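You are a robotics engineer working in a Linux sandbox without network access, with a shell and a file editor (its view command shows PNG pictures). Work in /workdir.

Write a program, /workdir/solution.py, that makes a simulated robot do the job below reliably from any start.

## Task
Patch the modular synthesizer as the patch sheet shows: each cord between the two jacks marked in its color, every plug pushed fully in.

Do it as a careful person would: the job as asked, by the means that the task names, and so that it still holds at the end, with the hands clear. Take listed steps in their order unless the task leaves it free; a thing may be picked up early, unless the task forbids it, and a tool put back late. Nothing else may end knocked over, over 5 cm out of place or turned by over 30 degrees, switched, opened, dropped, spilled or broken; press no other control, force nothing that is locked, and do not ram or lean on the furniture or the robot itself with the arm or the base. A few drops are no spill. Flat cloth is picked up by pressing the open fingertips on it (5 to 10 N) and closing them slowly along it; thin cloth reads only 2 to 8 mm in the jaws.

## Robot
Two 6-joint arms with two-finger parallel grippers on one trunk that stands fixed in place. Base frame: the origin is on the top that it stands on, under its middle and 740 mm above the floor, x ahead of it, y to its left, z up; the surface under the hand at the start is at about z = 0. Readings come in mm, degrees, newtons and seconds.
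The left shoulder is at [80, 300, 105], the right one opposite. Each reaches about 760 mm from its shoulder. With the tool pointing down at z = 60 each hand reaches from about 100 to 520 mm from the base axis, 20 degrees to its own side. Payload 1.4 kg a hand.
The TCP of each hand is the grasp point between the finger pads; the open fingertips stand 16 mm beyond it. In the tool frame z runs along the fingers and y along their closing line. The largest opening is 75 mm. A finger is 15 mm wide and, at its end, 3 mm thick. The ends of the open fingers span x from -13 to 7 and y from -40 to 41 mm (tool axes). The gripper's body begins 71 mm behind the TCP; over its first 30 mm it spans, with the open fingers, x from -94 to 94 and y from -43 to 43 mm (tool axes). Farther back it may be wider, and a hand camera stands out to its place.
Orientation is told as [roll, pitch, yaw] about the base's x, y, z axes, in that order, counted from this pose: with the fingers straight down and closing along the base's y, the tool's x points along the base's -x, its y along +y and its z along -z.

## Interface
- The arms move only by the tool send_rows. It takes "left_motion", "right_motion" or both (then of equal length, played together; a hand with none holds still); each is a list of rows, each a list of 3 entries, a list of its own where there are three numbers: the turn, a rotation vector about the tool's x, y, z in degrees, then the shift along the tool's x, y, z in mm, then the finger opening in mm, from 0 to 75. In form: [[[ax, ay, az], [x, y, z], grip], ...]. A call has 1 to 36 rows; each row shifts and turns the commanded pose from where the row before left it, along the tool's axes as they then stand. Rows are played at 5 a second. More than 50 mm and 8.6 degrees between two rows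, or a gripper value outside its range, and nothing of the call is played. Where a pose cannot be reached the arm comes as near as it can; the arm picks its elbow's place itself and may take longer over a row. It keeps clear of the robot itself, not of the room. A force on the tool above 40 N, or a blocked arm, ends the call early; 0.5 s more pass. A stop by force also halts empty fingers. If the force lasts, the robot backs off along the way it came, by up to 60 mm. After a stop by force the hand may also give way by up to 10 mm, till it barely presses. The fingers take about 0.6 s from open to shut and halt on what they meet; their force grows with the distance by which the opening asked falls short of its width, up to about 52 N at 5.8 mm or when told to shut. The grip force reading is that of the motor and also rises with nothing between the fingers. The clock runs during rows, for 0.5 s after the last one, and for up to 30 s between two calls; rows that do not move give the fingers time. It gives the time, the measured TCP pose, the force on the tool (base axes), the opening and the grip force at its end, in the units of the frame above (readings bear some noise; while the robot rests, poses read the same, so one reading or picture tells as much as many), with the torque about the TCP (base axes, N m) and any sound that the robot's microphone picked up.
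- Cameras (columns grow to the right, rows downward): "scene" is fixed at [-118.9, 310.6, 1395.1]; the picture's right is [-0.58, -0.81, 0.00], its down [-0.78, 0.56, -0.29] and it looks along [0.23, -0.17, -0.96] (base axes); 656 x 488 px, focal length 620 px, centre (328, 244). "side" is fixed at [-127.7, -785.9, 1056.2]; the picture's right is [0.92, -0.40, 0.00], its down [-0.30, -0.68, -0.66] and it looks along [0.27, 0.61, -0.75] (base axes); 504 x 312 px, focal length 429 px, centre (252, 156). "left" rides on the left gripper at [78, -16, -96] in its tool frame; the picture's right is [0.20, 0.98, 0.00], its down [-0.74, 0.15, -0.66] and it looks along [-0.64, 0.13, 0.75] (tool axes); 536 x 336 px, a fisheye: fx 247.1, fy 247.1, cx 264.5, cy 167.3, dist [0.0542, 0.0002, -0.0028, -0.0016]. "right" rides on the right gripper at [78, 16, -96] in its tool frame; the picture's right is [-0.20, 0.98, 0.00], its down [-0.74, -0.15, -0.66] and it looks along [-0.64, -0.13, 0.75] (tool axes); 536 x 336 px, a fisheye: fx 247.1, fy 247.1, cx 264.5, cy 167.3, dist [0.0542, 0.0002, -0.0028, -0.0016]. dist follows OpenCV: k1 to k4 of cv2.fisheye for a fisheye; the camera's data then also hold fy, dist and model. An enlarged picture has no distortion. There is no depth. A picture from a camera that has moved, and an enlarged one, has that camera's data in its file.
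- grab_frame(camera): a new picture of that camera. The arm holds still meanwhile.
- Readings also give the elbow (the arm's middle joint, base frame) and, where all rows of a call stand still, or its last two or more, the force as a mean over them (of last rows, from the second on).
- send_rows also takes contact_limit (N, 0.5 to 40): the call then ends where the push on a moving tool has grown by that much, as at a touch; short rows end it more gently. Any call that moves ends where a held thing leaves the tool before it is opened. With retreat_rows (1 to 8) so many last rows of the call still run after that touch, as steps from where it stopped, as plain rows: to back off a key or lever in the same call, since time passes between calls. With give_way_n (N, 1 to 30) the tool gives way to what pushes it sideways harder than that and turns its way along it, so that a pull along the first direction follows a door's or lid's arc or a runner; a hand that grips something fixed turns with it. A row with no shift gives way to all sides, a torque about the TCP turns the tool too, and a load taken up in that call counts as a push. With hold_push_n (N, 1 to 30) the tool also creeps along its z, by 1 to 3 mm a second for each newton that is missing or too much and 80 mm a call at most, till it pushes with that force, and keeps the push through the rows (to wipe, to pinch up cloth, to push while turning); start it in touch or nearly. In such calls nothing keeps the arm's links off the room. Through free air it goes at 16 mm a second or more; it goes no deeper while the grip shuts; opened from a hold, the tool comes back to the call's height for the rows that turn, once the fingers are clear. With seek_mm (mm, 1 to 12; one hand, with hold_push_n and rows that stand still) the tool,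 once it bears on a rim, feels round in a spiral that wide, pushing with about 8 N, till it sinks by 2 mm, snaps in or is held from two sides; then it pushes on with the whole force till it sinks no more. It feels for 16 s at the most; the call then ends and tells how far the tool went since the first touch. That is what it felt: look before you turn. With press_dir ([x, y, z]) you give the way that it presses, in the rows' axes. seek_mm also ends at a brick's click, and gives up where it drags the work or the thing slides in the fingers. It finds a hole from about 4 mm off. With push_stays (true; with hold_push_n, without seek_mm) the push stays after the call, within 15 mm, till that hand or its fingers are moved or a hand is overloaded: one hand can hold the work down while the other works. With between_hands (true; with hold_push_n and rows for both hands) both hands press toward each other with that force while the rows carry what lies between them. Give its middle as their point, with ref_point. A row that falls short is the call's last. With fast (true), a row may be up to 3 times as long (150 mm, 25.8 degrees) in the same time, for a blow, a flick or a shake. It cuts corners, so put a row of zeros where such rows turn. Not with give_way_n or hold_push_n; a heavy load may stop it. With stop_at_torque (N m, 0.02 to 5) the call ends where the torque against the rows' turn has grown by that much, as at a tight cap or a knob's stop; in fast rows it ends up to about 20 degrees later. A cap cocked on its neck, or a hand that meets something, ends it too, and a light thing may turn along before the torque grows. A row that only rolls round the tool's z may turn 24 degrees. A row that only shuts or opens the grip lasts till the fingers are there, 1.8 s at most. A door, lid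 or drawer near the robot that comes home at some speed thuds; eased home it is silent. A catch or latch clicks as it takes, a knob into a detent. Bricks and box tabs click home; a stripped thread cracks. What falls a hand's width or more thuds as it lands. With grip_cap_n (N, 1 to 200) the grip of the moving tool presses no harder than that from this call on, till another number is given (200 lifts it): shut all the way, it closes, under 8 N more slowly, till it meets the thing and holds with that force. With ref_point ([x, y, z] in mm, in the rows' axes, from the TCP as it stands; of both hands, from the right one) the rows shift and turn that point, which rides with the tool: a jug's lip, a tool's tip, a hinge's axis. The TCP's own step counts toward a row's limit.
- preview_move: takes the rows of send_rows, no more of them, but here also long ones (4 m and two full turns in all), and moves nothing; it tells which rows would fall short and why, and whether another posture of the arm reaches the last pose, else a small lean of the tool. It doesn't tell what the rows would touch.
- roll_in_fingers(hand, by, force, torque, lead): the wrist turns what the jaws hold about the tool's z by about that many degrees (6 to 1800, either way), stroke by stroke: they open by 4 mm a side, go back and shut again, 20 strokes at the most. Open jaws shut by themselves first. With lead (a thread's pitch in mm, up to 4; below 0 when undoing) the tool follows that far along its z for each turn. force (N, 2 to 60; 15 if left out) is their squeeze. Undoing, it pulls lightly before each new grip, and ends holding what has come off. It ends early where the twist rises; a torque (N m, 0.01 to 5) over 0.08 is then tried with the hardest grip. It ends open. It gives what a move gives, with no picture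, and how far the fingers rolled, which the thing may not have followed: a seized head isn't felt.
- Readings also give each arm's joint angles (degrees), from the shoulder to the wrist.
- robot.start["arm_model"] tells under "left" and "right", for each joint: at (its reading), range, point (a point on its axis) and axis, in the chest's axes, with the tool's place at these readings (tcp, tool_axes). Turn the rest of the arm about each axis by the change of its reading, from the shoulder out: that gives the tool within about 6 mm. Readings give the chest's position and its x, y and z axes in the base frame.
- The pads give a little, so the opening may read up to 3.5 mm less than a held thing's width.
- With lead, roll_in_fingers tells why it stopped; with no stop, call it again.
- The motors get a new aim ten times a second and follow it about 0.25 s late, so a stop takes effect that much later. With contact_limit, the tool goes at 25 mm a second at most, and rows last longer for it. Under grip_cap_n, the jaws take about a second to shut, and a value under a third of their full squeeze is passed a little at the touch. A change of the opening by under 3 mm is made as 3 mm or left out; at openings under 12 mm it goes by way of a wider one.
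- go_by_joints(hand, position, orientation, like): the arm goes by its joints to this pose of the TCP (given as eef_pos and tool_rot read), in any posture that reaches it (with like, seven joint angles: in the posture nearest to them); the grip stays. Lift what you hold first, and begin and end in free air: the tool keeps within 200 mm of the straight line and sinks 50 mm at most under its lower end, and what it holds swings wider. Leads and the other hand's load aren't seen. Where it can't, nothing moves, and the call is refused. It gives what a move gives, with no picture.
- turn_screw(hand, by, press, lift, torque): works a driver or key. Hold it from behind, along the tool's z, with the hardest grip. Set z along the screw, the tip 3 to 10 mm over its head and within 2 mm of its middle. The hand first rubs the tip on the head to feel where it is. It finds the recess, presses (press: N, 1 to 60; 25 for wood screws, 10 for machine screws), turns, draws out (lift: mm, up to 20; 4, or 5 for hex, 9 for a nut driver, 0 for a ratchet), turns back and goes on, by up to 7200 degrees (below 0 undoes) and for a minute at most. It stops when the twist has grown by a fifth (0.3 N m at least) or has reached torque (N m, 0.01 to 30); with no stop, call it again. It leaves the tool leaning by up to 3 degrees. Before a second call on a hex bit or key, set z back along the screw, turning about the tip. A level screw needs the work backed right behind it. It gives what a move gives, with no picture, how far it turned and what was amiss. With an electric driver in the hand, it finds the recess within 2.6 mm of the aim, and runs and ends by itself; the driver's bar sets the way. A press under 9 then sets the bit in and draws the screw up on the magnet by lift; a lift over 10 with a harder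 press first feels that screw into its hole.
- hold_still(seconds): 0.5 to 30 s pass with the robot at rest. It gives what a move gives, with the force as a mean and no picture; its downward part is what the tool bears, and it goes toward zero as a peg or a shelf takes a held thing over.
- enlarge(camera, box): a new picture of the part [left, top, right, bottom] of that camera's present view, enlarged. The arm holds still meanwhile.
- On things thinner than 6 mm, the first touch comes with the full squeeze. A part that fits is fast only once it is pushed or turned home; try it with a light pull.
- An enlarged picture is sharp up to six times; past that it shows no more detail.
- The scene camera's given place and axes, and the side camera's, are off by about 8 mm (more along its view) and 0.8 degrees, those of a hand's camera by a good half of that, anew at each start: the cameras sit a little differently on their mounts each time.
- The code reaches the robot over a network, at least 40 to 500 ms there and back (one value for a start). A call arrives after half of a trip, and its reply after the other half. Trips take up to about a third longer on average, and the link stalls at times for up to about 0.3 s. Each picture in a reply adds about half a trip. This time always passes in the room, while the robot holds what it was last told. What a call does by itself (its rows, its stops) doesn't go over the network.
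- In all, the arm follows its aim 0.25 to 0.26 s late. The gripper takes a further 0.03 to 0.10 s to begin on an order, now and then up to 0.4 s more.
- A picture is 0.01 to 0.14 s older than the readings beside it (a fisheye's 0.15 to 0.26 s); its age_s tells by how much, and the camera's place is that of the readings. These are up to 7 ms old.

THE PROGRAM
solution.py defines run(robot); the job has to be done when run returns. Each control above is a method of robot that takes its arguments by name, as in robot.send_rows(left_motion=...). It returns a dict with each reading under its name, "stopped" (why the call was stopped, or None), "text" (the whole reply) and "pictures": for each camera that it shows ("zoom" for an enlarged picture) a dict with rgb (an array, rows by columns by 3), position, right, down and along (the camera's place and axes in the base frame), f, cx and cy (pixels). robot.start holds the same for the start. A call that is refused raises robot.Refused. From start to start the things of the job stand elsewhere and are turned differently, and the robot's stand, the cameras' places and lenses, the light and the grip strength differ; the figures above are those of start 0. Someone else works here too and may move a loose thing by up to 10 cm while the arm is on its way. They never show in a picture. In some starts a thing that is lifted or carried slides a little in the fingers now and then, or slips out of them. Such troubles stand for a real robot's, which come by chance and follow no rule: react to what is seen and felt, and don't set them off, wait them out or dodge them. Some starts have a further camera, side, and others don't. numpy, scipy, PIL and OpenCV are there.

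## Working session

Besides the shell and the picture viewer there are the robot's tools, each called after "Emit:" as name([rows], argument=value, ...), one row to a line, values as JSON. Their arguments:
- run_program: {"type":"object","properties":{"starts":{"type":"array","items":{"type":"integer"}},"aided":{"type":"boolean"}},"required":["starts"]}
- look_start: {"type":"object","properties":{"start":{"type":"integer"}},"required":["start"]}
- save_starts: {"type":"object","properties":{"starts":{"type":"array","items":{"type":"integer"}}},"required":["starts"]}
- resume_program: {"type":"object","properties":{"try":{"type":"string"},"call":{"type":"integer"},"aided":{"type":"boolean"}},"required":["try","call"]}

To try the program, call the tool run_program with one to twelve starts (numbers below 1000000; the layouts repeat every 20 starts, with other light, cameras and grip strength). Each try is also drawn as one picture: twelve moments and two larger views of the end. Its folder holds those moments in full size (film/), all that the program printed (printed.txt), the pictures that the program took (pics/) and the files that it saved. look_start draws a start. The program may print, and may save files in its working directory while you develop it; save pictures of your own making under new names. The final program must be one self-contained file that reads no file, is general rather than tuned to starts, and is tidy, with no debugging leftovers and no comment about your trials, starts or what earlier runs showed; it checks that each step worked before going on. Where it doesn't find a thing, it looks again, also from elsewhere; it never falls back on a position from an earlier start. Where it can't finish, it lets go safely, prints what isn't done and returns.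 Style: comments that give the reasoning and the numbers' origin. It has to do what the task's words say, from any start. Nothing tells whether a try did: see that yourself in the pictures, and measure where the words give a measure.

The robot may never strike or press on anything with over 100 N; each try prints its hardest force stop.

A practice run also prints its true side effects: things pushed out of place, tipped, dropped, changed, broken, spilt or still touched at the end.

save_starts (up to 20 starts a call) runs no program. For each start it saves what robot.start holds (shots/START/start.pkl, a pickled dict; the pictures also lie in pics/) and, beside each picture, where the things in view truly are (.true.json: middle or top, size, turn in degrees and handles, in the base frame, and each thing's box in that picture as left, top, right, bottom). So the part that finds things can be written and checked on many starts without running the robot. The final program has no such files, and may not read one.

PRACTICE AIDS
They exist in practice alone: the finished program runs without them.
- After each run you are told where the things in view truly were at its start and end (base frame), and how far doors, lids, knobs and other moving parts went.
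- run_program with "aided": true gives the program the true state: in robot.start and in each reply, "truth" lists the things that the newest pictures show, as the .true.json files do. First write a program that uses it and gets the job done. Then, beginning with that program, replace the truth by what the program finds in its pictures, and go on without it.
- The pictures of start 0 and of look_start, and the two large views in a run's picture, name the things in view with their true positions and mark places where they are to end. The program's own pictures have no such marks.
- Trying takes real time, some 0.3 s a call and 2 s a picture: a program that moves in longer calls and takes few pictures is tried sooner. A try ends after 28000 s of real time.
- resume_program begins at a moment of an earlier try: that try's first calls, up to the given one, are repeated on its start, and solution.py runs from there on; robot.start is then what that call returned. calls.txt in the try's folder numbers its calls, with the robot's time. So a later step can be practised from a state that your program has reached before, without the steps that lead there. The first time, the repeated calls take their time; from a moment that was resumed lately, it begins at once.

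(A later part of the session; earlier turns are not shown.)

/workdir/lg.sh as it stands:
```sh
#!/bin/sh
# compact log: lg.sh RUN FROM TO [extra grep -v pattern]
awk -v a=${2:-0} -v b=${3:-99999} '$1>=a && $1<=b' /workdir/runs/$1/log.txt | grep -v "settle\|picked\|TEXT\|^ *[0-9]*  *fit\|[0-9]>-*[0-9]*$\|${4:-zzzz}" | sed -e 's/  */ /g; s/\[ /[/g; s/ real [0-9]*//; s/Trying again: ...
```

```bash
cd /workdir; for s in 605 613 614 619 600 607; do echo == $s; grep -c "!!" runs/027_start$s/log.txt; tail -2 runs/027_start$s/log.txt | cut -c1-200; done; sh lg.sh 027_start613 | sed 's/close [0-9]* [^|]*/close/g' | cut -c1-600
```

```text
== 605
2
2165 !! All cords are patched and all plugs are home. 122
2165 END seated 12 previews 76 real 2442
== 613
15
3333 !! Not done: orange in back jack 4. 198
3333 END seated 11 previews 71 real 3983
== 614
1
2084 !! All cords are patched and all plugs are home. 119
2084 END seated 12 previews 68 real 2431
== 619
13
2890 !! All cords are patched and all plugs are home. 166
2890 END seated 12 previews 107 real 3752
== 600
5
2394 !! All cords are patched and all plugs are home. 147
2394 END seated 12 previews 46 real 2816
== 607
37
5496 !! All cords are patched and all plugs are home. 436
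5496 END seated 12 previews 65 real 6029
|no bearings|cal [6, 6] [238.8 82.6 61 ]
108  1 9/12 r[11 -345 -45] az181 z-0|close|pick r|held 5 [-5 10] a26|held 6 [-6 10] a26 s0.36 a26|held 7 [-10 16] a65 s0.31 a26 T[]/2|enter 14|b0|t5.2|t10.2|e 18.5|az 180
228  9 9/11 r[66 -284 -45] az237 z-1|close|pick r|held 13 [-4 12] a1|held 14 [-3 12] a-3|held 15 [-11 19] a68 s0.30 a-3 T[]/1|enter 10|b0|t5.2|!! out of reach 17|lay right r[110 -260 -45] az260 r0
352  18 8/11 r[155 -258 -45] az201 z1|close|pick r|held 22 [-5 11] a9 s0.32 a9|held 23 [-4 10] a8|held 24 [-12 16] a62 s0.30 a8 T[]/5|enter 10|b0|t3.7|t9.0|e 19.1|az 210|Pn2 29.9 snap F23|b0|SEATED 10
495  27 8/10|reach 14|back 12.0 28|took l [-1 7] az 180|enter 0|b0|t0.4|t1.2|t1.7|t1.2|t1.3|t1.3|t1.2|missed: the plug did not find front jack 1|held 30 [-1 7] a67 s0.31 a67 T[]/1|enter 0|b0|t-0.1|t10.9|e 16.9|az 191|Pn3 29.4 snap F11,16,5|b0|SEATED 0
671  33 7/10 y[11 224 -45] az178 z6 y[11 264 -45] az178 z5|pick l|held 36 [-7 11] a32 s0.31 a29|held 37 [-6 10] a27|held 38 [-11 16] a64 T[]/2|enter 1|b0|t4.2|t9.0|e 17.2|az 190|Pn7 24.9 F15,23,29,30,30,32,5|back 5.0 40|!! the plug is not home in front jack 2 41
808  42 7/9 y[64 232 -45] az159 z7|pick l|held 45 [-6 12] a7 s0.33 a9|held 46 [-5 11] a5|held 47 [-9 14] a58 T[]/9|enter 12|b0|t1.5|t8.8|e 18.3|az 180|Pn3 29.8 snap F18,20,2|b0|SEATED 12
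941  50 6/8|reach 1|back 5.5 51|Pn3 29.2 snap F19,17,2|b0|SEATED 1
987  53 6/8 g[11 305 -45] az179 z7 g[10 345 -45] az179 z7|pick l|held 56 [-7 12] a31|held 57 [-5 10] a25|held 58 [-10 17] a64 T[]/3|enter 2|b0|t4.7|t1.5|t1.9|t8.5|e 16.7|az 180
1113  60 5/7 g[108 264 -45] az125 z9|pick l|held 63 [-4 9] a2|held 64 [-2 7] a0|held 65 [-6 10] a61 T[]/5|enter 15|back -1.0 66|t1.4|t2.5|t1.1|t7.9|e 18.6|az 180|lag [-0.6 1 0.8 -3.2 1.2 -0.1]|lag [-0.8 1.1 0.5 -3 1.4 1 ]|lag [-0.8 1.2 -1.2 -2.9 1.7 1 ]|Pn4 30.4 snap F23,23,21,3|b0|SEATED 15
1272  68 3/6|reach 2|back 13.0 69|took l [-2 6] az 180|enter 4|back 1.25 70|t0.5|t9.4|e 17.2|az 180|Pn4 30.3 snap F21,20,20,3|b0|SEATED 4
1366  72 4/6 o[10 -383 -45] az185 z-1 o[24 -609 -44] az350 z-2|close|pick r|held 76 [-6 8] a27|held 77 [-7 9] a25 s0.30 a27|held 78 [-9 14] a65 T[]/3|enter 5|b0|t5.3|t10.1|e 16.6|az 210|Pn3 29.7 snap F17,18,1|b0|SEATED 5
1501  81 4/5 o[17 -608 -45] az342 z-0|close|close|close|close|close|close|close 88|close 89|close|close|close 92|close|close|close|close|close|close|!! a orange plug cannot be reached 99
1649  100 3/5 o[95 -264 -45] az261 z2|close|pick r|held 104 [-3 4] a24|held 105 [-3 3] a23 s0.31 a24|held 106 [-7 6] a66 T[]/0|enter 11|b0|t-0.6|t8.5|e 18.7|az 190|Pn6 25.0 F22,25,28,29,31|back 4.75 108|!! the plug is not home in back jack 4 109
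1797  110 2/4|reach 11|back 5.0 111|lag [-0.9 2 1.3 -3.2 -0.4 -0.6]|grip w=16.8 az 180|grip w=16.8 az 180|grip w=17.2 az 180|!! the orange plug in back jack 4 was not gripped 112
1867  113 2/4|reach 11|back 6.25 114|grip w=18.1 az 201|grip w=16.8 az 200|grip w=17.0 az 200|!! the orange plug in back jack 4 was not gripped 115
1940  116 2/4|reach 11|back 5.0 117|lag [-0.4 0.7 -1 -2.9 -0.8 -0.3]|lag [-0.3 -0.7 1 -3.1 -0.8 0.7]|lag [-0.3 -0.9 1.1 -3 -0.9 0.5]|lag [-0.3 -1 0.9 -2.8 -0.9 -0.4]|Pn7 26.2 F22,26,31,29,31,33,5|back 3.75 118|!! the plug is not home in back jack 4 119
1999  120 2/4|reach 11|back 3.75 121|lag [0.6 0.9 -1.1 -3.6 -1.3 -0.5]|lag [0.7 -0.6 0.4 -2.6 -1.7 -0.6]|lag [0.5 0.5 -0.9 -3.5 -2.2 -0.8]|grip w=21.0 az 120|LAG [0.5 1.2 -0.9 -4.1 -0.7 0.2]|LAG [-0.2 1.2 -0.9 -4.1 -2.4 -0.7]|LAG [-0.3 1.2 0.5 -4.2 -2.5 0.4]|LAG [-0 1.1 0.6 -4.2 -2.1 -0.6]|grip w=19.9 az 120|LAG [0.4 1.4 -0.4 -4.5 -1.1 0.1]|LAG [-0.1 1.3 0.5 -4.2 -2.4 -0.6]|LAG [-0.1 1.3 0.5 -4.2 -2.3 0.5]|LAG [-0.1 1.3 0.5 -4.1 -2.4 0.4]|grip w=20.2 az 120|!! the orange plug in back jack 4 was not gripped 122
2064  123 2/4 b[10 385 -45] az178 z3 b[11 424 -45] az179 z-1|close|pick l|held 127 [-4 10] a24|held 128 [-5 10] a24|held 129 [-11 18] a65 T[]/2|enter 2|b0|t5.7|t9.2|e 17.3|az 180|Pn4 29.7 snap F15,21,21,2|b0|SEATED 2
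2190  132 2/3 b[80 269 -45] az96 z8|pick l|held 135 [-3 6] a23|held 136 [1 4] a15|held 137 [-5 7] a81 T[]/14|enter 14|back 3.75 138|t0.4|t1.4|t1.5|t1.3|t1.2|t1.2|t1.2|missed: the plug did not find back jack 7|held 139 [-7 4] a64 T[]/3|enter 14|back -1.25 140|t-0.1|t7.8|e 18.4|az 179|lag [-0.7 1.1 0.1 -2.6 1.4 -0.4]|Pn3 30.1 snap F20,18,1|b0|SEATED 14
2420  142 0/2|close 143|close 144|close 145|close|pick r|held 149 [-5 11] a25|held 150 [-6 12] a23|held 151 [-11 20] a63 T[]/4|enter 6|b0|t5.3|t9.2|e 18.5|az 190|Pn3 30.6 snap F19,19,2|b0|SEATED 6
2598  154 0/1|close|close|pick r|held 159 [0 12] a11|held 160 [-1 15] a7|lag held [1 2.2 2.4 3.4 0 0.6]|lag held [1 2.6 2.5 3.9 -1.1 -1 ]|LAG held [1 3 2.6 4.1 -0.9 -0.9]|held 161 [-7 21] a70 T[]/2|enter 3|lag held [-0.1 -2.6 0.5 -1.2 0.7 0.5]|lag held [-0.1 -2.6 0.5 -1.2 0.7 0.5]|lag held [-0.1 -2.8 1.5 -1.6 0.5 0.2]|lag held [-0.1 -2.8 1.5 -1.6 0.5 0.2]|back 2.0 162|t4.3|t2.0|t2.6|t2.0|t2.1|t2.2|t1.9|missed: the plug did not find front jack 4|held 163 [-6 15] a61 T[]/6|enter 3|b0|t0.4|t2.7|t6.0|e 18.8|az 181|Pn3 29.8 snap F20,20,3|b0|SEATED 3
2850  166 0/0|reach 11|back 7.75 167|lag [0.1 2 0.7 -2.5 -0.4 0.3]|lag [0.1 2.7 0.6 -3.8 1.1 0.3]|lag [0.2 3 0.5 -3.7 1.1 -0.5]|lag [0.2 3 0.4 -3.7 1.2 -0.5]|Pn7 21.9 F23,26,29,30,31,31,7|back 4.0 168|!! the plug is not home in back jack 4 169
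2909  170 0/0|reach 11|back 4.25 171|grip w=16.4 az 120|grip w=16.2 az 120|lag [-0.5 1.2 1.2 -0 -2.7 -0.8]|grip w=15.8 az 120|!! the orange plug in back jack 4 was not gripped 172
2971  173 0/0|reach 11|back 4.5 174|lag [-0.2 1.1 -0.4 -3.6 -0.2 0 ]|LAG [-0.3 1.2 1.2 -4.3 2.3 0.8]|LAG [-0.3 1.2 1.2 -4.2 2.3 0.8]|LAG [-0.3 1.2 1.2 -4.2 2.3 0.7]|grip w=20.6 az 160|LAG [-0.3 1.2 -0.4 -4.6 1.2 -0 ]|LAG [-0.4 1.1 -0.4 -4.7 2.2 -0 ]|LAG [-0.4 1.1 -0.3 -4.7 2.2 -0 ]|LAG [-0.4 1.1 -0.3 -4.7 2.2 -0 ]|grip w=20.4 az 160|LAG [-0.5 1.8 -0.6 -4.9 1.2 -0.5]|LAG [-0.5 1.7 -0.5 -4.9 2.1 -0.5]|LAG [-0.5 1.6 -0.4 -5 2.2 -0.5]|LAG [-0.5 1.7 -0.5 -4.9 2.2 -0.4]|grip w=18.9 az 160|!! the orange plug in back jack 4 was not gripped 175
3049  176 0/0|reach 11|back 4.75 177|lag [-0.8 1.1 -0.7 -2.5 1.2 -0.5]|lag [-0.9 -0.3 -0.8 -3.1 1.8 -0.5]|lag [-0.9 -0.2 -0.9 -3 2.4 -0.5]|grip w=17.8 az 160|lag [-0.8 1.3 -0.9 -3.2 1.3 -0.5]|lag [0.1 1.2 -0.7 -3.3 2.7 -0.5]|lag [-0.9 -0.1 0.6 -3 2.8 -0.4]|lag [-1 1.1 0.8 -3.2 3 0.4]|grip w=17.4 az 161|lag [-1 1.7 -0.7 -3.5 1.9 -0.6]|lag [-1 2.3 0.8 -3.4 3.1 -0.5]|lag [-0 2.6 0.8 -3.4 2.8 -0.3]|lag [-1.2 2.7 0.8 -3.4 2.7 0.4]|grip w=20.2 az 160|!! the orange plug in back jack 4 was not gripped 178
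3114  179 0/0|reach 11|back 23.25 180|e 6.6|e 7.1|Pn7 6.5 F22,24,29,29,31,33,3|back 23.25 181|!! the plug is not home in back jack 4 182
3174  183 0/0|reach 11|back 4.5 184|lag [-0.4 2.1 -0.3 -2.9 -0.1 0.2]|lag [-0.4 2.5 1.3 -3.5 0.9 0.2]|lag [-0.4 2.9 1.1 -2.7 1.3 -0.6]|lag [-0.3 3 -0.5 -2.7 1.7 -0.6]|grip w=17.2 az 240|lag [0.3 3 -0.4 -0.9 1.6 0.4]|lag [0.5 2.9 1.2 -3 -0.1 0.7]|lag [0.7 2.8 1.3 -3 -0 0.8]|lag [0.7 2.8 1.4 -3 -0.3 0.9]|grip w=16.4 az 240|lag [0.6 3 -0.7 -0.5 -0.4 0.6]|lag [-0.4 2.7 -0.5 -0.7 -0.3 -0.7]|lag [0.4 2.8 0.9 -1.9 -0.6 -0.4]|lag [-0.4 2.7 -0.5 -0.6 -0.8 0.5]|grip w=16.2 az 240|!! the orange plug in back jack 4 was not gripped 185
3256  186 0/0|inspect 0|b0|inspect 1|b0|inspect 2|b0|inspect 10|b0|inspect 3|b0|inspect 4|b0|inspect 12|b0|inspect 5|back 1.0 194|inspect 6|b0|inspect 14|b0|inspect 15|b0|!! Not done: orange in back jack 4 198|END seated 11 previews 71
```

View /workdir/runs/027_start613/film.png

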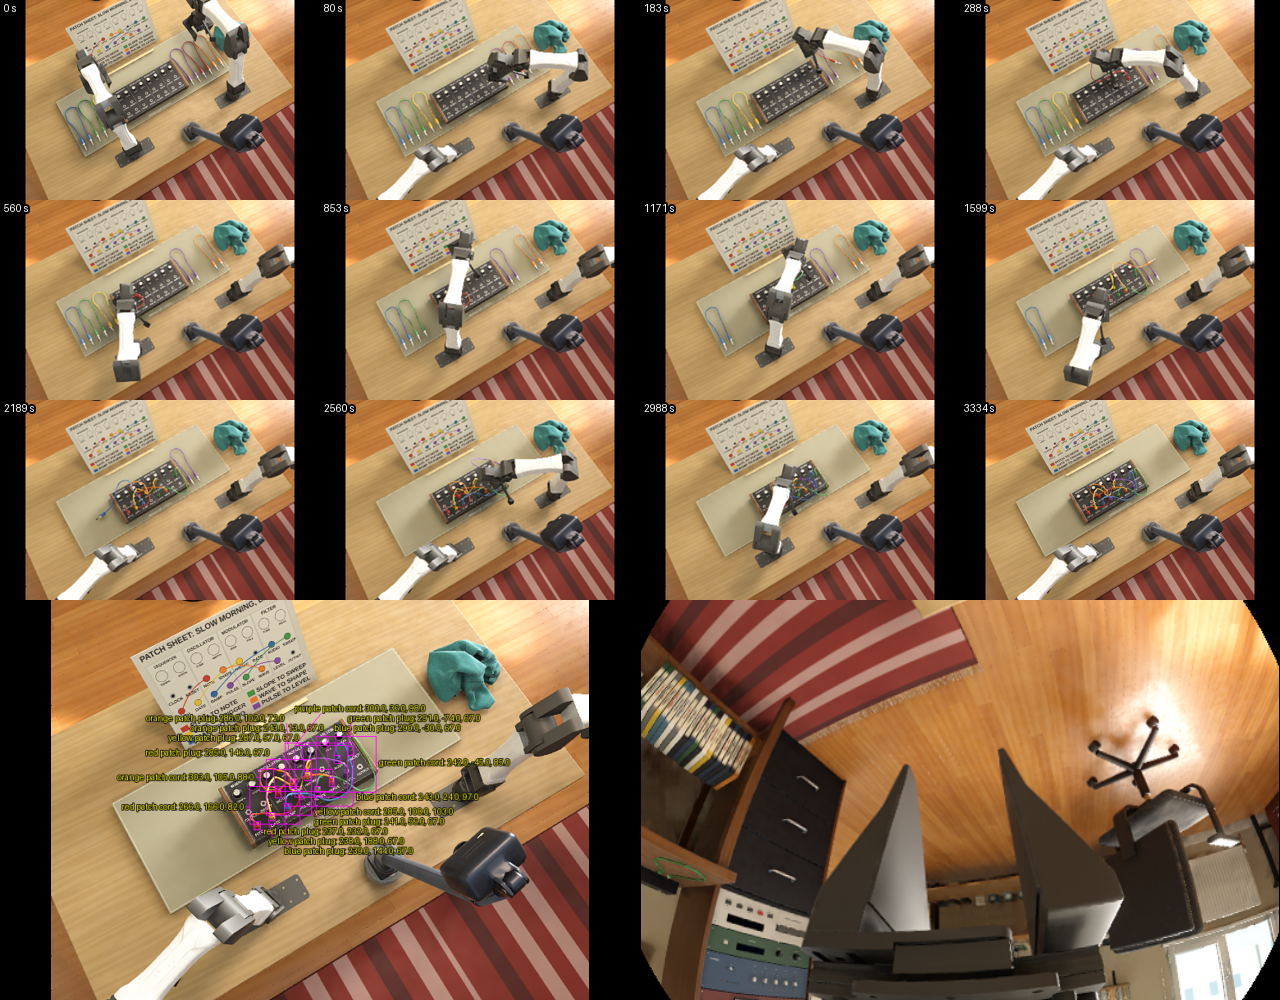

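```bash
cd /workdir && cat sv.py; python3 sv.py 027_start613 4 330 107 108 111 114 117 118 121 167 168 171 180 184
```

```text
# sv.py RUN cols width n1 n2 ... : montage of debug pictures; n:k = k-th tile of a survey / k-th half of a two-view fit
import sys,glob,cv2,numpy as np
run,cols,w=sys.argv[1],int(sys.argv[2]),int(sys.argv[3]); ims=[]
for a in sys.argv[4:]:
    if '/' in a: run,a=a.split('/')
    n,*k=a.split(':'); f=glob.glob('/workdir/runs/%s/d%03d_*.jpg'%(run,int(n)))[0]; im=cv2.imread(f)
    if 'survey' in f and k: k=int(k[0]); h,ww=im.shape[0]//2,im.shape[1]//2; im=im[k//2*h:k//2*h+h,k%2*ww:k%2*ww+ww]
    elif 'fit' in f and im.shape[1]>1.5*im.shape[0]: k=int(k[0]) if k else 1; ww=im.shape[1]//2; im=im[:,k*ww:k*ww+ww]
    im=cv2.resize(im,(w,im.shape[0]*w//im.shape[1]),interpolation=cv2.INTER_AREA); cv2.putText(im,a,(3,14),0,.5,(0,255,255),1); ims.append(im)
ims+=[ims[0][:1]*0]*(-len(ims)%cols); rows=[]
for k in range(0,len(ims),cols):
    h=max(i.shape[0] for i in ims[k:k+cols]); rows.append(np.hstack([np.pad(i,((0,h-i.shape[0]),(0,0),(0,0))) for i in ims[k:k+cols]]))
cv2.imwrite('/workdir/v/a.png',np.vstack(rows))
```

View /workdir/v/a.png

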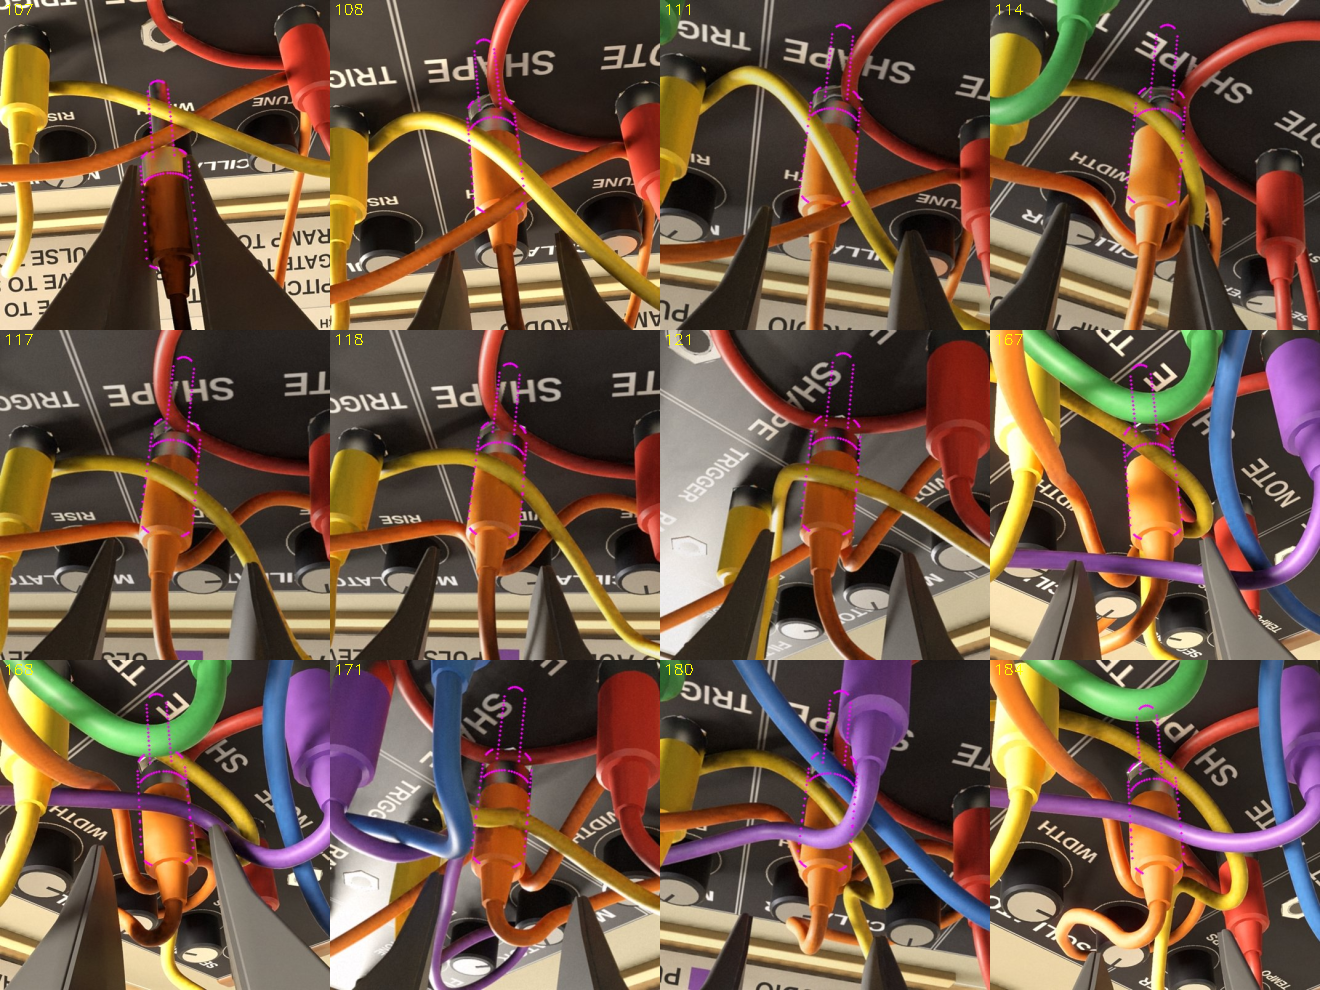

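```bash
cd /workdir && sed -i 's/grep -v "settle/grep -v " lag \\|settle/' lg.sh; sh lg.sh 027_start607 | sed 's/close [0-9]* [^|]*/close/g; s/|LAG \[[^|]*//g; s/\(|close[ 0-9]*\)\{3,\}/|closeN/g' | cut -c1-420
```

```text
|cal [6, 6] [240.3 89.3 61 ]
98  1 12/12 r[9 -345 -45] az179 z11 r[9 -305 -45] az178 z11|pick r|held 4 [-6 8] a31|held 5 [-4 7] a26 s0.34 a31|held 6 [-7 10] a67 s0.31 a26 T[]/0|enter 6|b0|t1.5|t7.1|e 17.4|az 180
198  8 11/11 r[55 -277 -45] az218 z11|pick r|held 11 [-2 9] a17 s0.32 a24|held 12 [-1 8] a15 s0.31 a17|held 13 [-5 12] a55 s0.34 a15 T[]/13|enter 10|back -1.0 14|t-0.1|t4.7|e 12.9|e 13.0|e 20.6|b0|az 201|Pn3 30.6 snap F19,20,2|b0|SEATED 10
328  17 10/10|reach 6|back 12.25 18|took l [0 7] az 180|enter 0|b0|t0.7|t9.3|e 16.1|az 200|Pn4 29.5 snap F13,20,20,4|b0|SEATED 0
416  21 10/10 y[9 265 -45] az177 z10 y[17 224 -45] az182 z6|pick l|held 24 [-5 8] a31 s0.35 a30|held 25 [-4 9] a25 s0.36 a31|held 26 [-7 12] a67 T[]/1|enter 1|b0|t2.0|t1.5|t10.2|e 17.4|az 180|Pn4 29.6 snap F15,21,20,5|b0|SEATED 1
529  29 9/9 y[82 228 -45] az157 z10|pick l|held 32 [-6 11] a13|held 33 [-7 13] a12 s0.30 a13|!! in row 2 (left hand): the held thing left the tool
602  35 9/9 y[204 -22 -45] az148 z9|pick l|!! the yellow plug was not taken as it should be 38
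651  39 9/9 y[181 26 -45] az279 z10|pick l|!! the yellow plug was not taken as it should be 42
700  43 9/9 y[204 59 -45] az15 z8|DRAW OUT yellow|reach 1|b0|heard pop|took l [-2 5] a68 s0.00 az 179|lay left y[160 260 -45] az160 r0
763  45 10/10 y[109 347 -45] az209 z11 y[136 275 -45] az302 z8|pick l|held 48 [-1 10] a22 s0.33 a33|held 49 [0 11] a22 s0.30 a22|held 50 [-5 15] a62 s0.30 a22 T[]/5|enter 1|b0|t1.2|t9.0|e 17.1|az 190|Pn4 29.5 snap F13,21,21,4|b0|SEATED 1
888  53 9/9 y[110 297 -45] az152 z10|pick l|held 56 [-3 5] a25 s0.31 a29|held 57 [-3 5] a24 s0.32 a25|held 58 [-8 7] a60 s0.31 a24 T[]/8|enter 12|b0|t0.3|t8.3|e 8.5|e 16.5|az 181|Pn7 18.5 F21,24,27,27,29,30,4|back 11.0 60|!! the plug is not home in back jack 5 61
1020  62 8/8|reach 12|back 11.25 63|Pn3 31.4 snap F20,19,2|b0|SEATED 12
1069  65 8/8 g[8 345 -45] az181 z9 g[12 306 -45] az184 z9|pick l|held 68 [-4 9] a27|held 69 [-4 9] a25 s0.33 a27|held 70 [-7 12] a74 T[]/7|enter 2|back 2.5 71|t2.3|t9.7|e 17.0|az 180
1162  72 7/7 g[69 267 -45] az138 z9|pick l|held 75 [-6 9] a-5|held 76 [-6 11] a-9|!! in row 4 (left hand): the held thing left the tool
1234  78 7/7 g[173 -39 -45] az132 z11|pick r|held 81 [-2 9] a28 s0.30 a26|held 82 [0 8] a22 s0.31 a28|!! in row 4 (right hand): the held thing left the tool
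1312  84 7/7 g[214 -60 -45] az135 z9|pick l|!! in row 3 (left hand): the held thing left the tool
1358  88 7/7 g[214 -59 -45] az126 z9|DRAW OUT green|reach 2|back 12.25 89|took l [-3 5] az 179|lay left g[160 300 -45] az160 r0
1422  90 8/8 g[98 399 -45] az188 z10 g[122 296 -45] az314 z9|pick l|held 93 [-5 7] a19 s0.30 a27|held 94 [-5 7] a17 s0.33 a19|held 95 [-10 10] a59 T[]/8|enter 2|back -1.0 96|t0.3|t9.5|e 16.7|az 180
1528  97 7/7 g[127 264 -45] az166 z10|pick l|held 100 [-6 5] a25 s0.30 a30|held 101 [-5 4] a23 s0.33 a25|!! in row 4 (left hand): the held thing left the tool
1598  103 7/7 g[177 -115 -45] az99 z9|pick r|!! the green plug was not taken as it should be 106
1646  107 7/7 g[178 -114 -45] az104 z11|pick r|!! the green plug was not taken as it should be 110
1694  111 7/7 g[178 -113 -45] az109 z9|DRAW OUT green|reach 2|back 12.0 112|took l [-3 5] az 181|lay left g[160 300 -45] az160 r0
1760  113 8/8 g[88 432 -44] az173 z11 g[163 289 -45] az159 z9|pick l|close|close|!! the green plug is not as it was seen 117
1785  118 8/8 g[155 309 -45] az221 z11 g[92 432 -45] az172 z11|pick l|held 121 [-3 6] a19 s0.30 a19|held 122 [-3 6] a17 s0.34 a19|held 123 [-5 7] a67 T[]/1|enter 2|b0|t0.8|t9.8|e 17.1|az 180
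1883  125 7/7 g[148 83 -45] az260 z9|pick l|!! the green plug was not taken as it should be 128
1933  129 7/7 g[146 76 -45] az271 z10|!! a green plug cannot be reached 130
1933  131 7/7 g[146 76 -45] az271 z10|closeN|pick l back|close 136|close 137|!! the green plug is not as it was seen 138
1998  139 7/7 g[146 76 -45] az270 z11|DRAW OUT green|reach 2|back 11.5 140|took l [-6 6] a68 s0.00 az 180|lay left g[160 300 -45] az160 r0
2061  141 8/8 g[198 314 -45] az112 z8 g[118 360 -45] az64 z6|pick l|held 144 [-5 8] a27|held 145 [-5 8] a26 s0.36 a27|!! in row 3 (left hand): the held thing left the tool
2140  147 8/8 g[131 270 -45] az21 z8 g[234 107 -45] az172 z1|close|pick l|held 151 [-7 12] a-11|held 152 [-8 12] a-11|held 153 [-11 12] a50 s0.11 w3.5 a-11 T[]/17|!! the green plug has turned in the fingers 154
2213  155 7/8 g[138 206 -45] az356 z8|closeN|pick l|close|close|!! the green plug is not as it was seen 164
2271  165 8/8 g[138 206 -45] az356 z8 g[170 42 -44] az267 z4|pick l|close 167|close|!! the green plug is not as it was seen 169
2305  170 8/8 g[137 207 -45] az355 z8 g[164 65 -45] az83 z2|close|pick l|!! the green plug was not taken as it should be 174
2363  175 8/8 g[137 207 -46] az353 z8 g[180 78 -45] az291 z5|pick l|held 178 [-3 12] a14 s0.33 a18|held 179 [-2 12] a11|held 180 [-5 15] a67 T[]/1|enter 11|b0|t0.5|t9.6|e 17.9|az 180
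2464  182 7/7 g[143 200 -45] az354 z3|close|pick l back|held 186 [0 7] -0,180 a165|!! the green plug was not taken as it should be 187
2512  188 7/7 g[139 203 -45] az334 z4|pick l back|!! the green plug was not taken as it should be 191
2554  192 7/7 g[136 204 -45] az327 z6|pick l back|!! the green plug was not taken as it should be 195
2596  196 7/7 g[129 206 -45] az329 z0|DRAW OUT green|reach 11|back 12.25 197|took l [-3 5] az 179|lay left g[160 300 -45] az160 r0
2657  198 8/8 g[149 403 -45] az217 z11 g[114 279 -45] az85 z5|pick l|held 201 [-2 10] a3|held 202 [-2 10] a2 s0.30 a3|held 203 [-4 14] a55 s0.31 a2 T[]/12|enter 2|back -2.25 204|t-0.4|t1.9|t2.7|t4.2|t4.1|t4.2|t5.1|e 4.4|e 3.4|b0|missed: the plug did not go into front jack 3|held 206 [-4 18] a12 s0.30 a53 T[]/55|held 207 [-3 17] a12 s0.31 a12|held 208 [-6 19] a59 s0.33 a12 T[]/8|enter 2|back -1.5 209|t0.8|t8.3|e 15.7|
2873  210 7/7 g[60 118 7] az130 z-0|closeN|!! a green plug cannot be reached 215
2912  216 7/7 g[135 197 -45] az174 z9|closeN|!! a green plug cannot be reached 234
3036  235 7/7 g[121 117 7] az106 z2|closeN|pick l back|close 254|close 255|!! the green plug is not as it was seen 256
3180  257 7/7 g[121 117 7] az106 z2|DRAW OUT green|reach 2|back 11.25 258|took l [-2 5] az 180|lay left g[160 300 -45] az160 r0
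3242  259 8/8 g[215 329 -45] az134 z9 g[143 382 -45] az221 z9|pick l|held 262 [-4 9] a-5|held 263 [-4 9] a-6 s0.31 a-5|held 264 [-9 14] a63 T[]/4|enter 2|back -2.5 265|t1.2|t9.8|e 17.4|az 180
3346  266 7/7 g[152 196 -45] az163 z0|close|pick l|!! the green plug was not taken as it should be 270
3392  271 7/7 g[141 201 -45] az169 z6|pick l|!! the green plug was not taken as it should be 274
3434  275 7/7 g[150 199 -45] az174 z1|close|pick l|held 279 [-1 11] a7|held 280 [9 11] a-27|!! the green plug has turned in the fingers 281|lay left g[10 260 -45] az160 r0
3511  282 7/7 g[19 260 -45] az184 z10|DRAW OUT green|reach 2|back 12.0 283|took l [-4 6] az 181|lay left g[160 300 -45] az160 r0
3576  284 8/8 g[122 395 -45] az328 z9 g[174 264 -45] az185 z7|pick l|held 287 [-4 8] a12|held 288 [-5 9] a11 s0.32 a12|held 289 [-6 10] a66 T[]/2|enter 2|b0|t1.0|t9.5|e 16.9|az 180
3667  291 7/7 g[107 266 -45] az159 z10|pick l|held 294 [-4 9] a18|held 295 [-4 10] a17|!! in row 3 (left hand): the held thing left the tool
3738  297 7/7 g[172 -103 -45] az88 z9|pick r|!! the green plug was not taken as it should be 300
3784  301 7/7 g[172 -95 -45] az92 z10|pick r|held 304 [-2 12] a47|!! the green plug was not taken as it should be 305
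3833  306 7/7 g[171 -89 -45] az96 z9|DRAW OUT green|reach 2|back 12.0 307|took l [-1 7] az 180|lay left g[160 300 -45] az160 r0
3894  308 8/8 g[158 340 -45] az137 z9 g[125 386 -45] az134 z9|pick l|held 311 [-6 14] a-10|held 312 [-7 15] a-10|!! in row 2 (left hand): the held thing left the tool
3958  314 8/8 g[160 306 -45] az336 z8 g[206 198 -45] az168 z4|pick l back|held 317 [-2 8] 0,-180 a180|lay left g[205 120 -45] az260 r0
4015  318 8/8 g[214 117 -45] az238 z5 g[221 143 -45] az221 z5|pick l|!! in row 4 (left hand): the held thing left the tool
4063  322 7/8 g[216 120 -45] az247 z5|closeN|pick l|held 341 [-1 11] a7 s0.23 w14.4 a21|held 342 [-1 11] a7 s0.19 w14.4 a7|held 343 [-6 11] a46 s0.15 w6.7 a7 T[]/20|!! the green plug has turned in the fingers 344|lay left g[190 240 -45] az160 r0
4306  345 8/8 g[259 227 -45] az182 z9 g[190 115 -45] az3 z7|pick l|!! in row 4 (left hand): the held thing left the tool
4352  349 8/8 g[258 237 -45] az199 z9 g[191 109 -45] az18 z7|pick l|held 352 [-8 15] a-18|held 353 [-9 14] a-12 s0.30 a-18|!! in row 5 (left hand): the held thing left the tool
4425  355 8/8 g[180 -80 -45] az109 z9 g[191 51 -45] az316 z6|pick r|held 358 [-5 9] a31|held 359 [-4 9] a29 s0.33 a31|held 360 [-6 11] a64 T[]/3|enter 4|back -1.25 361|t-0.0|t1.3|t2.1|t2.1|t6.0|e 18.0|az 181|Pn4 30.0 snap F22,23,20,2|b0|SEATED 4
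4563  363 7/7 g[173 33 -45] az134 z11|pick l|held 366 [-9 10] a1|held 367 [-11 13] a1|held 368 [-13 12] a49 s0.30 a1 T[]/17|held 369 [-13 12] a50|held 370 [-15 14] a50 T[]/17|held 371 [-15 14] a50|held 372 [-16 16] a51 T[]/16|enter 15|b0|t4.6|t0.8|t1.5|t7.8|e 9.9|e 18.4|az 181|Pn5 31.3 snap F23,25,25,22,2|b0|SEATED 15
4743  375 6/6 o[10 -385 -45] az174 z9 o[10 -425 -45] az186 z9|pick r|held 378 [-4 8] a30|held 379 [-2 7] a24 s0.33 a30|held 380 [-5 9] a71 T[]/4|enter 5|back 1.5 381|t0.7|t9.6|e 18.2|az 180|Pn3 29.7 snap F18,21,3|b0|SEATED 5
4854  383 5/5 o[104 -285 -45] az246 z9|pick r|held 386 [-6 8] a-2|held 387 [-5 7] a-3 s0.30 a-2|held 388 [-10 13] a64 T[]/3|enter 11|b0|t2.5|t9.5|e 19.4|az 191|Pn3 30.8 snap F20,20,1|back 6.25 390|SEATED 11
4972  391 4/4 b[9 385 -45] az179 z11 b[9 425 -45] az176 z11|pick l|held 394 [-3 9] a27 s0.30 a27|held 395 [-3 9] a27 s0.35 a27|held 396 [-7 13] a66 s0.31 a27 T[]/1|enter 2|b0|t2.2|t9.7|e 17.8|az 180|Pn4 30.4 snap F15,22,21,5|b0|SEATED 2
5081  399 3/3 b[129 278 -45] az98 z10|pick l|held 402 [-3 6] a9|held 403 [-4 7] a9 s0.30 a9|held 404 [-8 10] a67 T[]/1|enter 14|b0|t1.9|t7.7|e 18.4|az 180|Pn3 30.7 snap F19,19,3|b0|SEATED 14
5202  407 2/2 p[8 -226 -45] az184 z9 p[10 -266 -45] az176 z9|pick r|held 410 [-2 8] a29 s0.31 a30|held 411 [-1 7] a25 s0.31 a29|held 412 [-5 10] a71 T[]/5|enter 6|b0|t1.1|t8.9|e 17.9|az 180|Pn3 30.0 snap F18,19,3|b0|SEATED 6
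5315  415 1/1 p[35 -248 -45] az215 z9|pick r|held 418 [-3 5] a2|held 419 [-1 4] a0|held 420 [-5 9] a70 T[]/4|enter 3|back -2.25 421|t0.2|t5.9|e 19.3|az 200|Pn3 30.0 snap F20,21,3|b0|SEATED 3
5426  423 0/0|inspect 0|b0|inspect 1|b0|inspect 2|b0|inspect 10|b0|inspect 3|b0|inspect 11|b0|inspect 4|back -1.0 430|inspect 12|b0|inspect 5|b0|inspect 6|b0|inspect 14|b0|inspect 15|b0|!! All cords are patched and all plugs are home 436|END seated 12 previews 65
```

```bash
cd /workdir && for r in runs/02[3467]_*; do awk -v r=${r#runs/} '/ enter | reach /{j=$2" "$3} /pushed 33.5/{ if($0!~/snap/){printf "%s t%s %s %s %s ",r,$1,j,$4,$5; getline; print $2,$3,$4} else if(j~/reach/) print "      ",r,$1,j,$4,$5,"snap"}' $r/log.txt; done; grep -h "pushed 33.5" runs/027_*/log.txt | awk '{print $4,$6=="snap"}' | sort | uniq -c
```

```text
023_start22 t714 enter 10 n6 27.4 back 3.5 37
023_start22 t1152 enter 12 n6 10.3 back 21.75 64
023_start22 t1202 reach 12 n6 9.1 back 21.5 68
023_start22 t2167 enter 5 n6 29.9 back 2.0 115
       023_start22 2461 reach 5 n3 24.3 snap
023_start66 t1714 enter 5 n6 23.6 back 8.5 104
023_start66 t1795 enter 5 n6 19.2 back 12.0 109
       023_start66 1841 reach 5 n4 30.0 snap
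023_start66 t2115 enter 14 n6 19.0 back None 133
023_start66 t2282 enter 14 n6 26.1 back 12.0 142
       023_start66 2329 reach 14 n5 30.1 snap
023_start66 t2551 enter 6 n6 24.3 back 13.25 163
       023_start66 2750 reach 6 n4 29.8 snap
024_start303 t1746 enter 2 n2 23.2 back 4.75 81
       024_start303 1951 reach 2 n3 30.3 snap
024_start308 t1539 enter 12 n6 24.5 back 4.0 73
024_start308 t3793 enter 12 n6 32.2 back None 182
026_start507 t1305 enter 15 n6 24.8 back 4.75 66
026_start510 t1117 enter 15 n6 20.6 back 10.25 53
026_start510 t1222 enter 4 n6 18.5 back 10.75 58
       026_start510 1376 reach 15 n3 30.4 snap
026_start510 t2660 enter 11 n6 17.7 back 12.25 152
026_start510 t3627 enter 6 n6 26.2 back 4.25 227
026_start515 t559 enter 10 n6 26.8 back 3.5 22
026_start515 t611 reach 10 n6 27.0 back 3.25 26
026_start516 t490 enter 0 n6 26.2 back 3.75 17
       026_start516 648 reach 0 n3 30.4 snap
026_start516 t1268 enter 15 n6 19.4 back 12.0 60
       026_start516 1415 reach 15 n5 31.0 snap
027_start600 t1393 enter 15 n7 20.2 back 10.75 77
       027_start600 1530 reach 15 n3 30.0 snap
027_start605 t1087 enter 15 n6 24.7 back 5.0 52
       027_start605 1248 reach 15 n3 31.1 snap
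027_start607 t1007 enter 12 n7 18.5 back 11.0 60
       027_start607 1056 reach 12 n3 31.4 snap
027_start613 t793 enter 1 n7 24.9 back 5.0 40
       027_start613 972 reach 1 n3 29.2 snap
027_start613 t1780 enter 11 n6 25.0 back 4.75 108
027_start613 t1984 reach 11 n7 26.2 back 3.75 118
027_start613 t2894 reach 11 n7 21.9 back 4.0 168
027_start613 t3160 reach 11 n7 6.5 back 23.25 181
027_start619 t1462 enter 11 n1 24.9 back 3.75 78
       027_start619 1583 reach 5 n5 30.3 snap
       027_start619 1697 reach 11 n3 31.3 snap
      1 n1 0
      1 n1 1
      3 n2 1
     47 n3 1
     18 n4 1
      3 n5 1
      2 n6 0
      6 n7 0
```

```bash
cd /workdir && python3 sv.py 027_start605 4 330 52 027_start613/40 51 027_start619/78 026_start507/66 026_start516/17 024_start303/81 026_start515/22 26 026_start510/227 023_start22/37 024_start308/73; for s in 619 600 605; do sh lg.sh 027_start$s | sed 's/close [0-9]* [^|]*/close/g; s/|LAG \[[^|]*//g; s/\(|close[ 0-9]*\)\{3,\}/|closeN/g' | grep '!!\|missed\|LAG' | cut -c1-420; echo; done
```

```text
1092  58 6/6 o[9 -424 -45] az177 z6 o[9 -385 -45] az184 z6|pick r|held 61 [-5 10] a27|held 62 [-5 10] a24 s0.32 a27|held 63 [-10 17] a63 T[]/4|enter 5|b0|t5.9|t3.1|t1.7|t1.4|t11.2|e 18.3|az 221|grip w=16.4 az 220|grip w=16.3 az 220|grip w=16.9 az 220|!! the orange plug in front jack 6 was not gripped 65
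1246  66 4/5|close|pick r|held 70 [-4 4] a23|held 71 [-4 5] a22 s0.33 a23|held 72 [-9 8] a58 s0.31 a22 T[]/9|enter 11|back -6.0 73|missed: the plug has slid in the fingers|held 74 [-10 8] a58 T[]/9|enter 11|back -4.25 75|t4.5|t1.0|t1.2|t1.2|t0.9|t1.2|t1.1|missed: the plug did not find back jack 4|held 76 [-9 6] a58 s0.31 a62 T[]/9|enter 11|back -1.75 77|t0.4|t9.6|e 12.7|e 19.5|az 210|Pn1 24.9 F|back 3.75 78|!! the pl
1478  80 4/4|reach 5|back None 81|grip w=15.8 az 240|grip w=16.6 az 240|grip w=17.1 az 240|!! the orange plug in front jack 6 was not gripped 82
1598  86 4/4|reach 11|back 4.25 87|grip w=17.6 az 180|grip w=17.1 az 180|grip w=16.9 az 180|!! the orange plug in back jack 4 was not gripped 88
2070  116 1/1 p[94 -230 -45] az208 z3|pick l|held 119 [-6 12] a-17|held 120 [-4 10] a-19|held 121 [-10 16] a60 T[]/8|enter 3|b0|t3.7|t2.8|t1.3|t7.7|e 15.8|e 18.7|az 180|grip w=16.4 az 179|grip w=16.4 az 180|grip w=16.8 az 181|!! the purple plug in front jack 4 was not gripped 123
2243  124 0/0|reach 3|back 11.0 125|grip w=17.8 az 240|grip w=17.4 az 240|grip w=17.6 az 240|!! the purple plug in front jack 4 was not gripped 126
2320  127 0/0|reach 3|no bearings|back 11.5 128|grip w=18.6 az 100|!! in row 3 (left hand): the held thing left the tool
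2366  130 0/0|reach 3|back 12.25 131|grip w=17.2 az 200|grip w=17.2 az 200|grip w=16.5 az 200|!! the purple plug in front jack 4 was not gripped 132
2433  133 0/0|reach 3|back 12.75 134|grip w=18.0 az 170|grip w=16.9 az 171|grip w=16.8 az 170|!! the purple plug in front jack 4 was not gripped 135
2485  136 0/0|reach 3|back 11.75 137|grip w=17.6 az 170|grip w=17.1 az 170|grip w=17.1 az 170|!! the purple plug in front jack 4 was not gripped 138
2541  139 0/0|reach 3|no bearings|back 18.25 140|grip w=15.5 az 240|!! the right arm stopped (fell short) 141
2581  142 0/0|reach 3|no bearings|back 11.0 143|grip w=17.8 az 99|!! in row 3 (left hand): the held thing left the tool|inspect 3|back 19.5 145|back 13.5 146|back 13.5 147
2727  152 0/0|inspect 0|inspect 1|b0|inspect 2|no bearings|b0|inspect 10|b0|inspect 3|back -1.0 156|inspect 11|back 4.25 157|b0|inspect 4|b0|inspect 12|back 6.5 160|b0|inspect 5|back -1.0 162|inspect 6|b0|inspect 14|b0|inspect 15|b0|!! All cords are patched and all plugs are home 166|END seated 12 previews 107

823  43 7/7 g[84 272 -45] az126 z9|pick l|held 46 [-7 8] a11|held 47 [-7 7] a11|!! in row 4 (left hand): the held thing left the tool
901  49 7/7 g[205 -84 -45] az79 z9|pick r|held 52 [-5 9] a34|held 53 [-5 11] a32|!! in row 5 (right hand): the held thing left the tool
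977  55 7/7 g[197 -60 -45] az98 z8|pick r|held 58 [-5 10] a28 s0.30 a31|held 59 [-6 11] a27|!! in row 4 (right hand): the held thing left the tool
1251  70 7/7 g[126 277 -45] az153 z9|pick l|held 73 [-6 10] a18|held 74 [-6 11] a19|held 75 [-11 15] a58 T[]/10|enter 15|back 1.5 76|t2.8|t1.3|t6.7|e 8.2|e 10.0|e 17.2|az 181|Pn7 20.2 F24,24,29,28,32,32,2|back 10.75 77|!! the plug is not home in back jack 8 78
2315  134 0/0|inspect 0|b0|inspect 1|b0|inspect 2|b0|inspect 10|b0|inspect 3|b0|inspect 11|b0|inspect 4|b0|inspect 12|b0|inspect 5|b0|inspect 6|b0|inspect 14|b0|inspect 15|b0|!! All cords are patched and all plugs are home 147|END seated 12 previews 46

243  8 11/11 r[60 -274 -45] az241 z9|pick r|held 11 [-2 10] a-3|held 12 [-2 10] a-3 s0.30 a-3|held 13 [-4 12] a67 T[]/1|enter 10|b0|t0.0|t3.2|t3.0|t1.4|t1.4|t1.4|t1.7|missed: the plug did not find back jack 3|held 15 [-7 16] a66 T[]/1|enter 10|b0|t2.1|t5.1|e 19.5|az 221|Pn3 29.8 snap F20,21,7|b0|SEATED 10
952  45 7/7 g[94 274 -45] az124 z8|pick l|held 48 [-5 10] a-2|held 49 [-3 8] a-3|held 50 [-6 11] a64 T[]/2|enter 15|back 1.5 51|t-0.1|t10.1|e 17.7|az 179|Pn6 24.7 F22,25,29,28,29|back 5.0 52|!! the plug is not home in back jack 8 53
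2081  109 0/0|inspect 0|b0|inspect 1|b0|inspect 2|b0|inspect 10|b0|inspect 3|back 1.0 114|inspect 11|b0|inspect 4|b0|inspect 12|b0|inspect 5|back 1.25 118|inspect 6|back 1.0 119|inspect 14|b0|inspect 15|b0|!! All cords are patched and all plugs are home 122|END seated 12 previews 76
```

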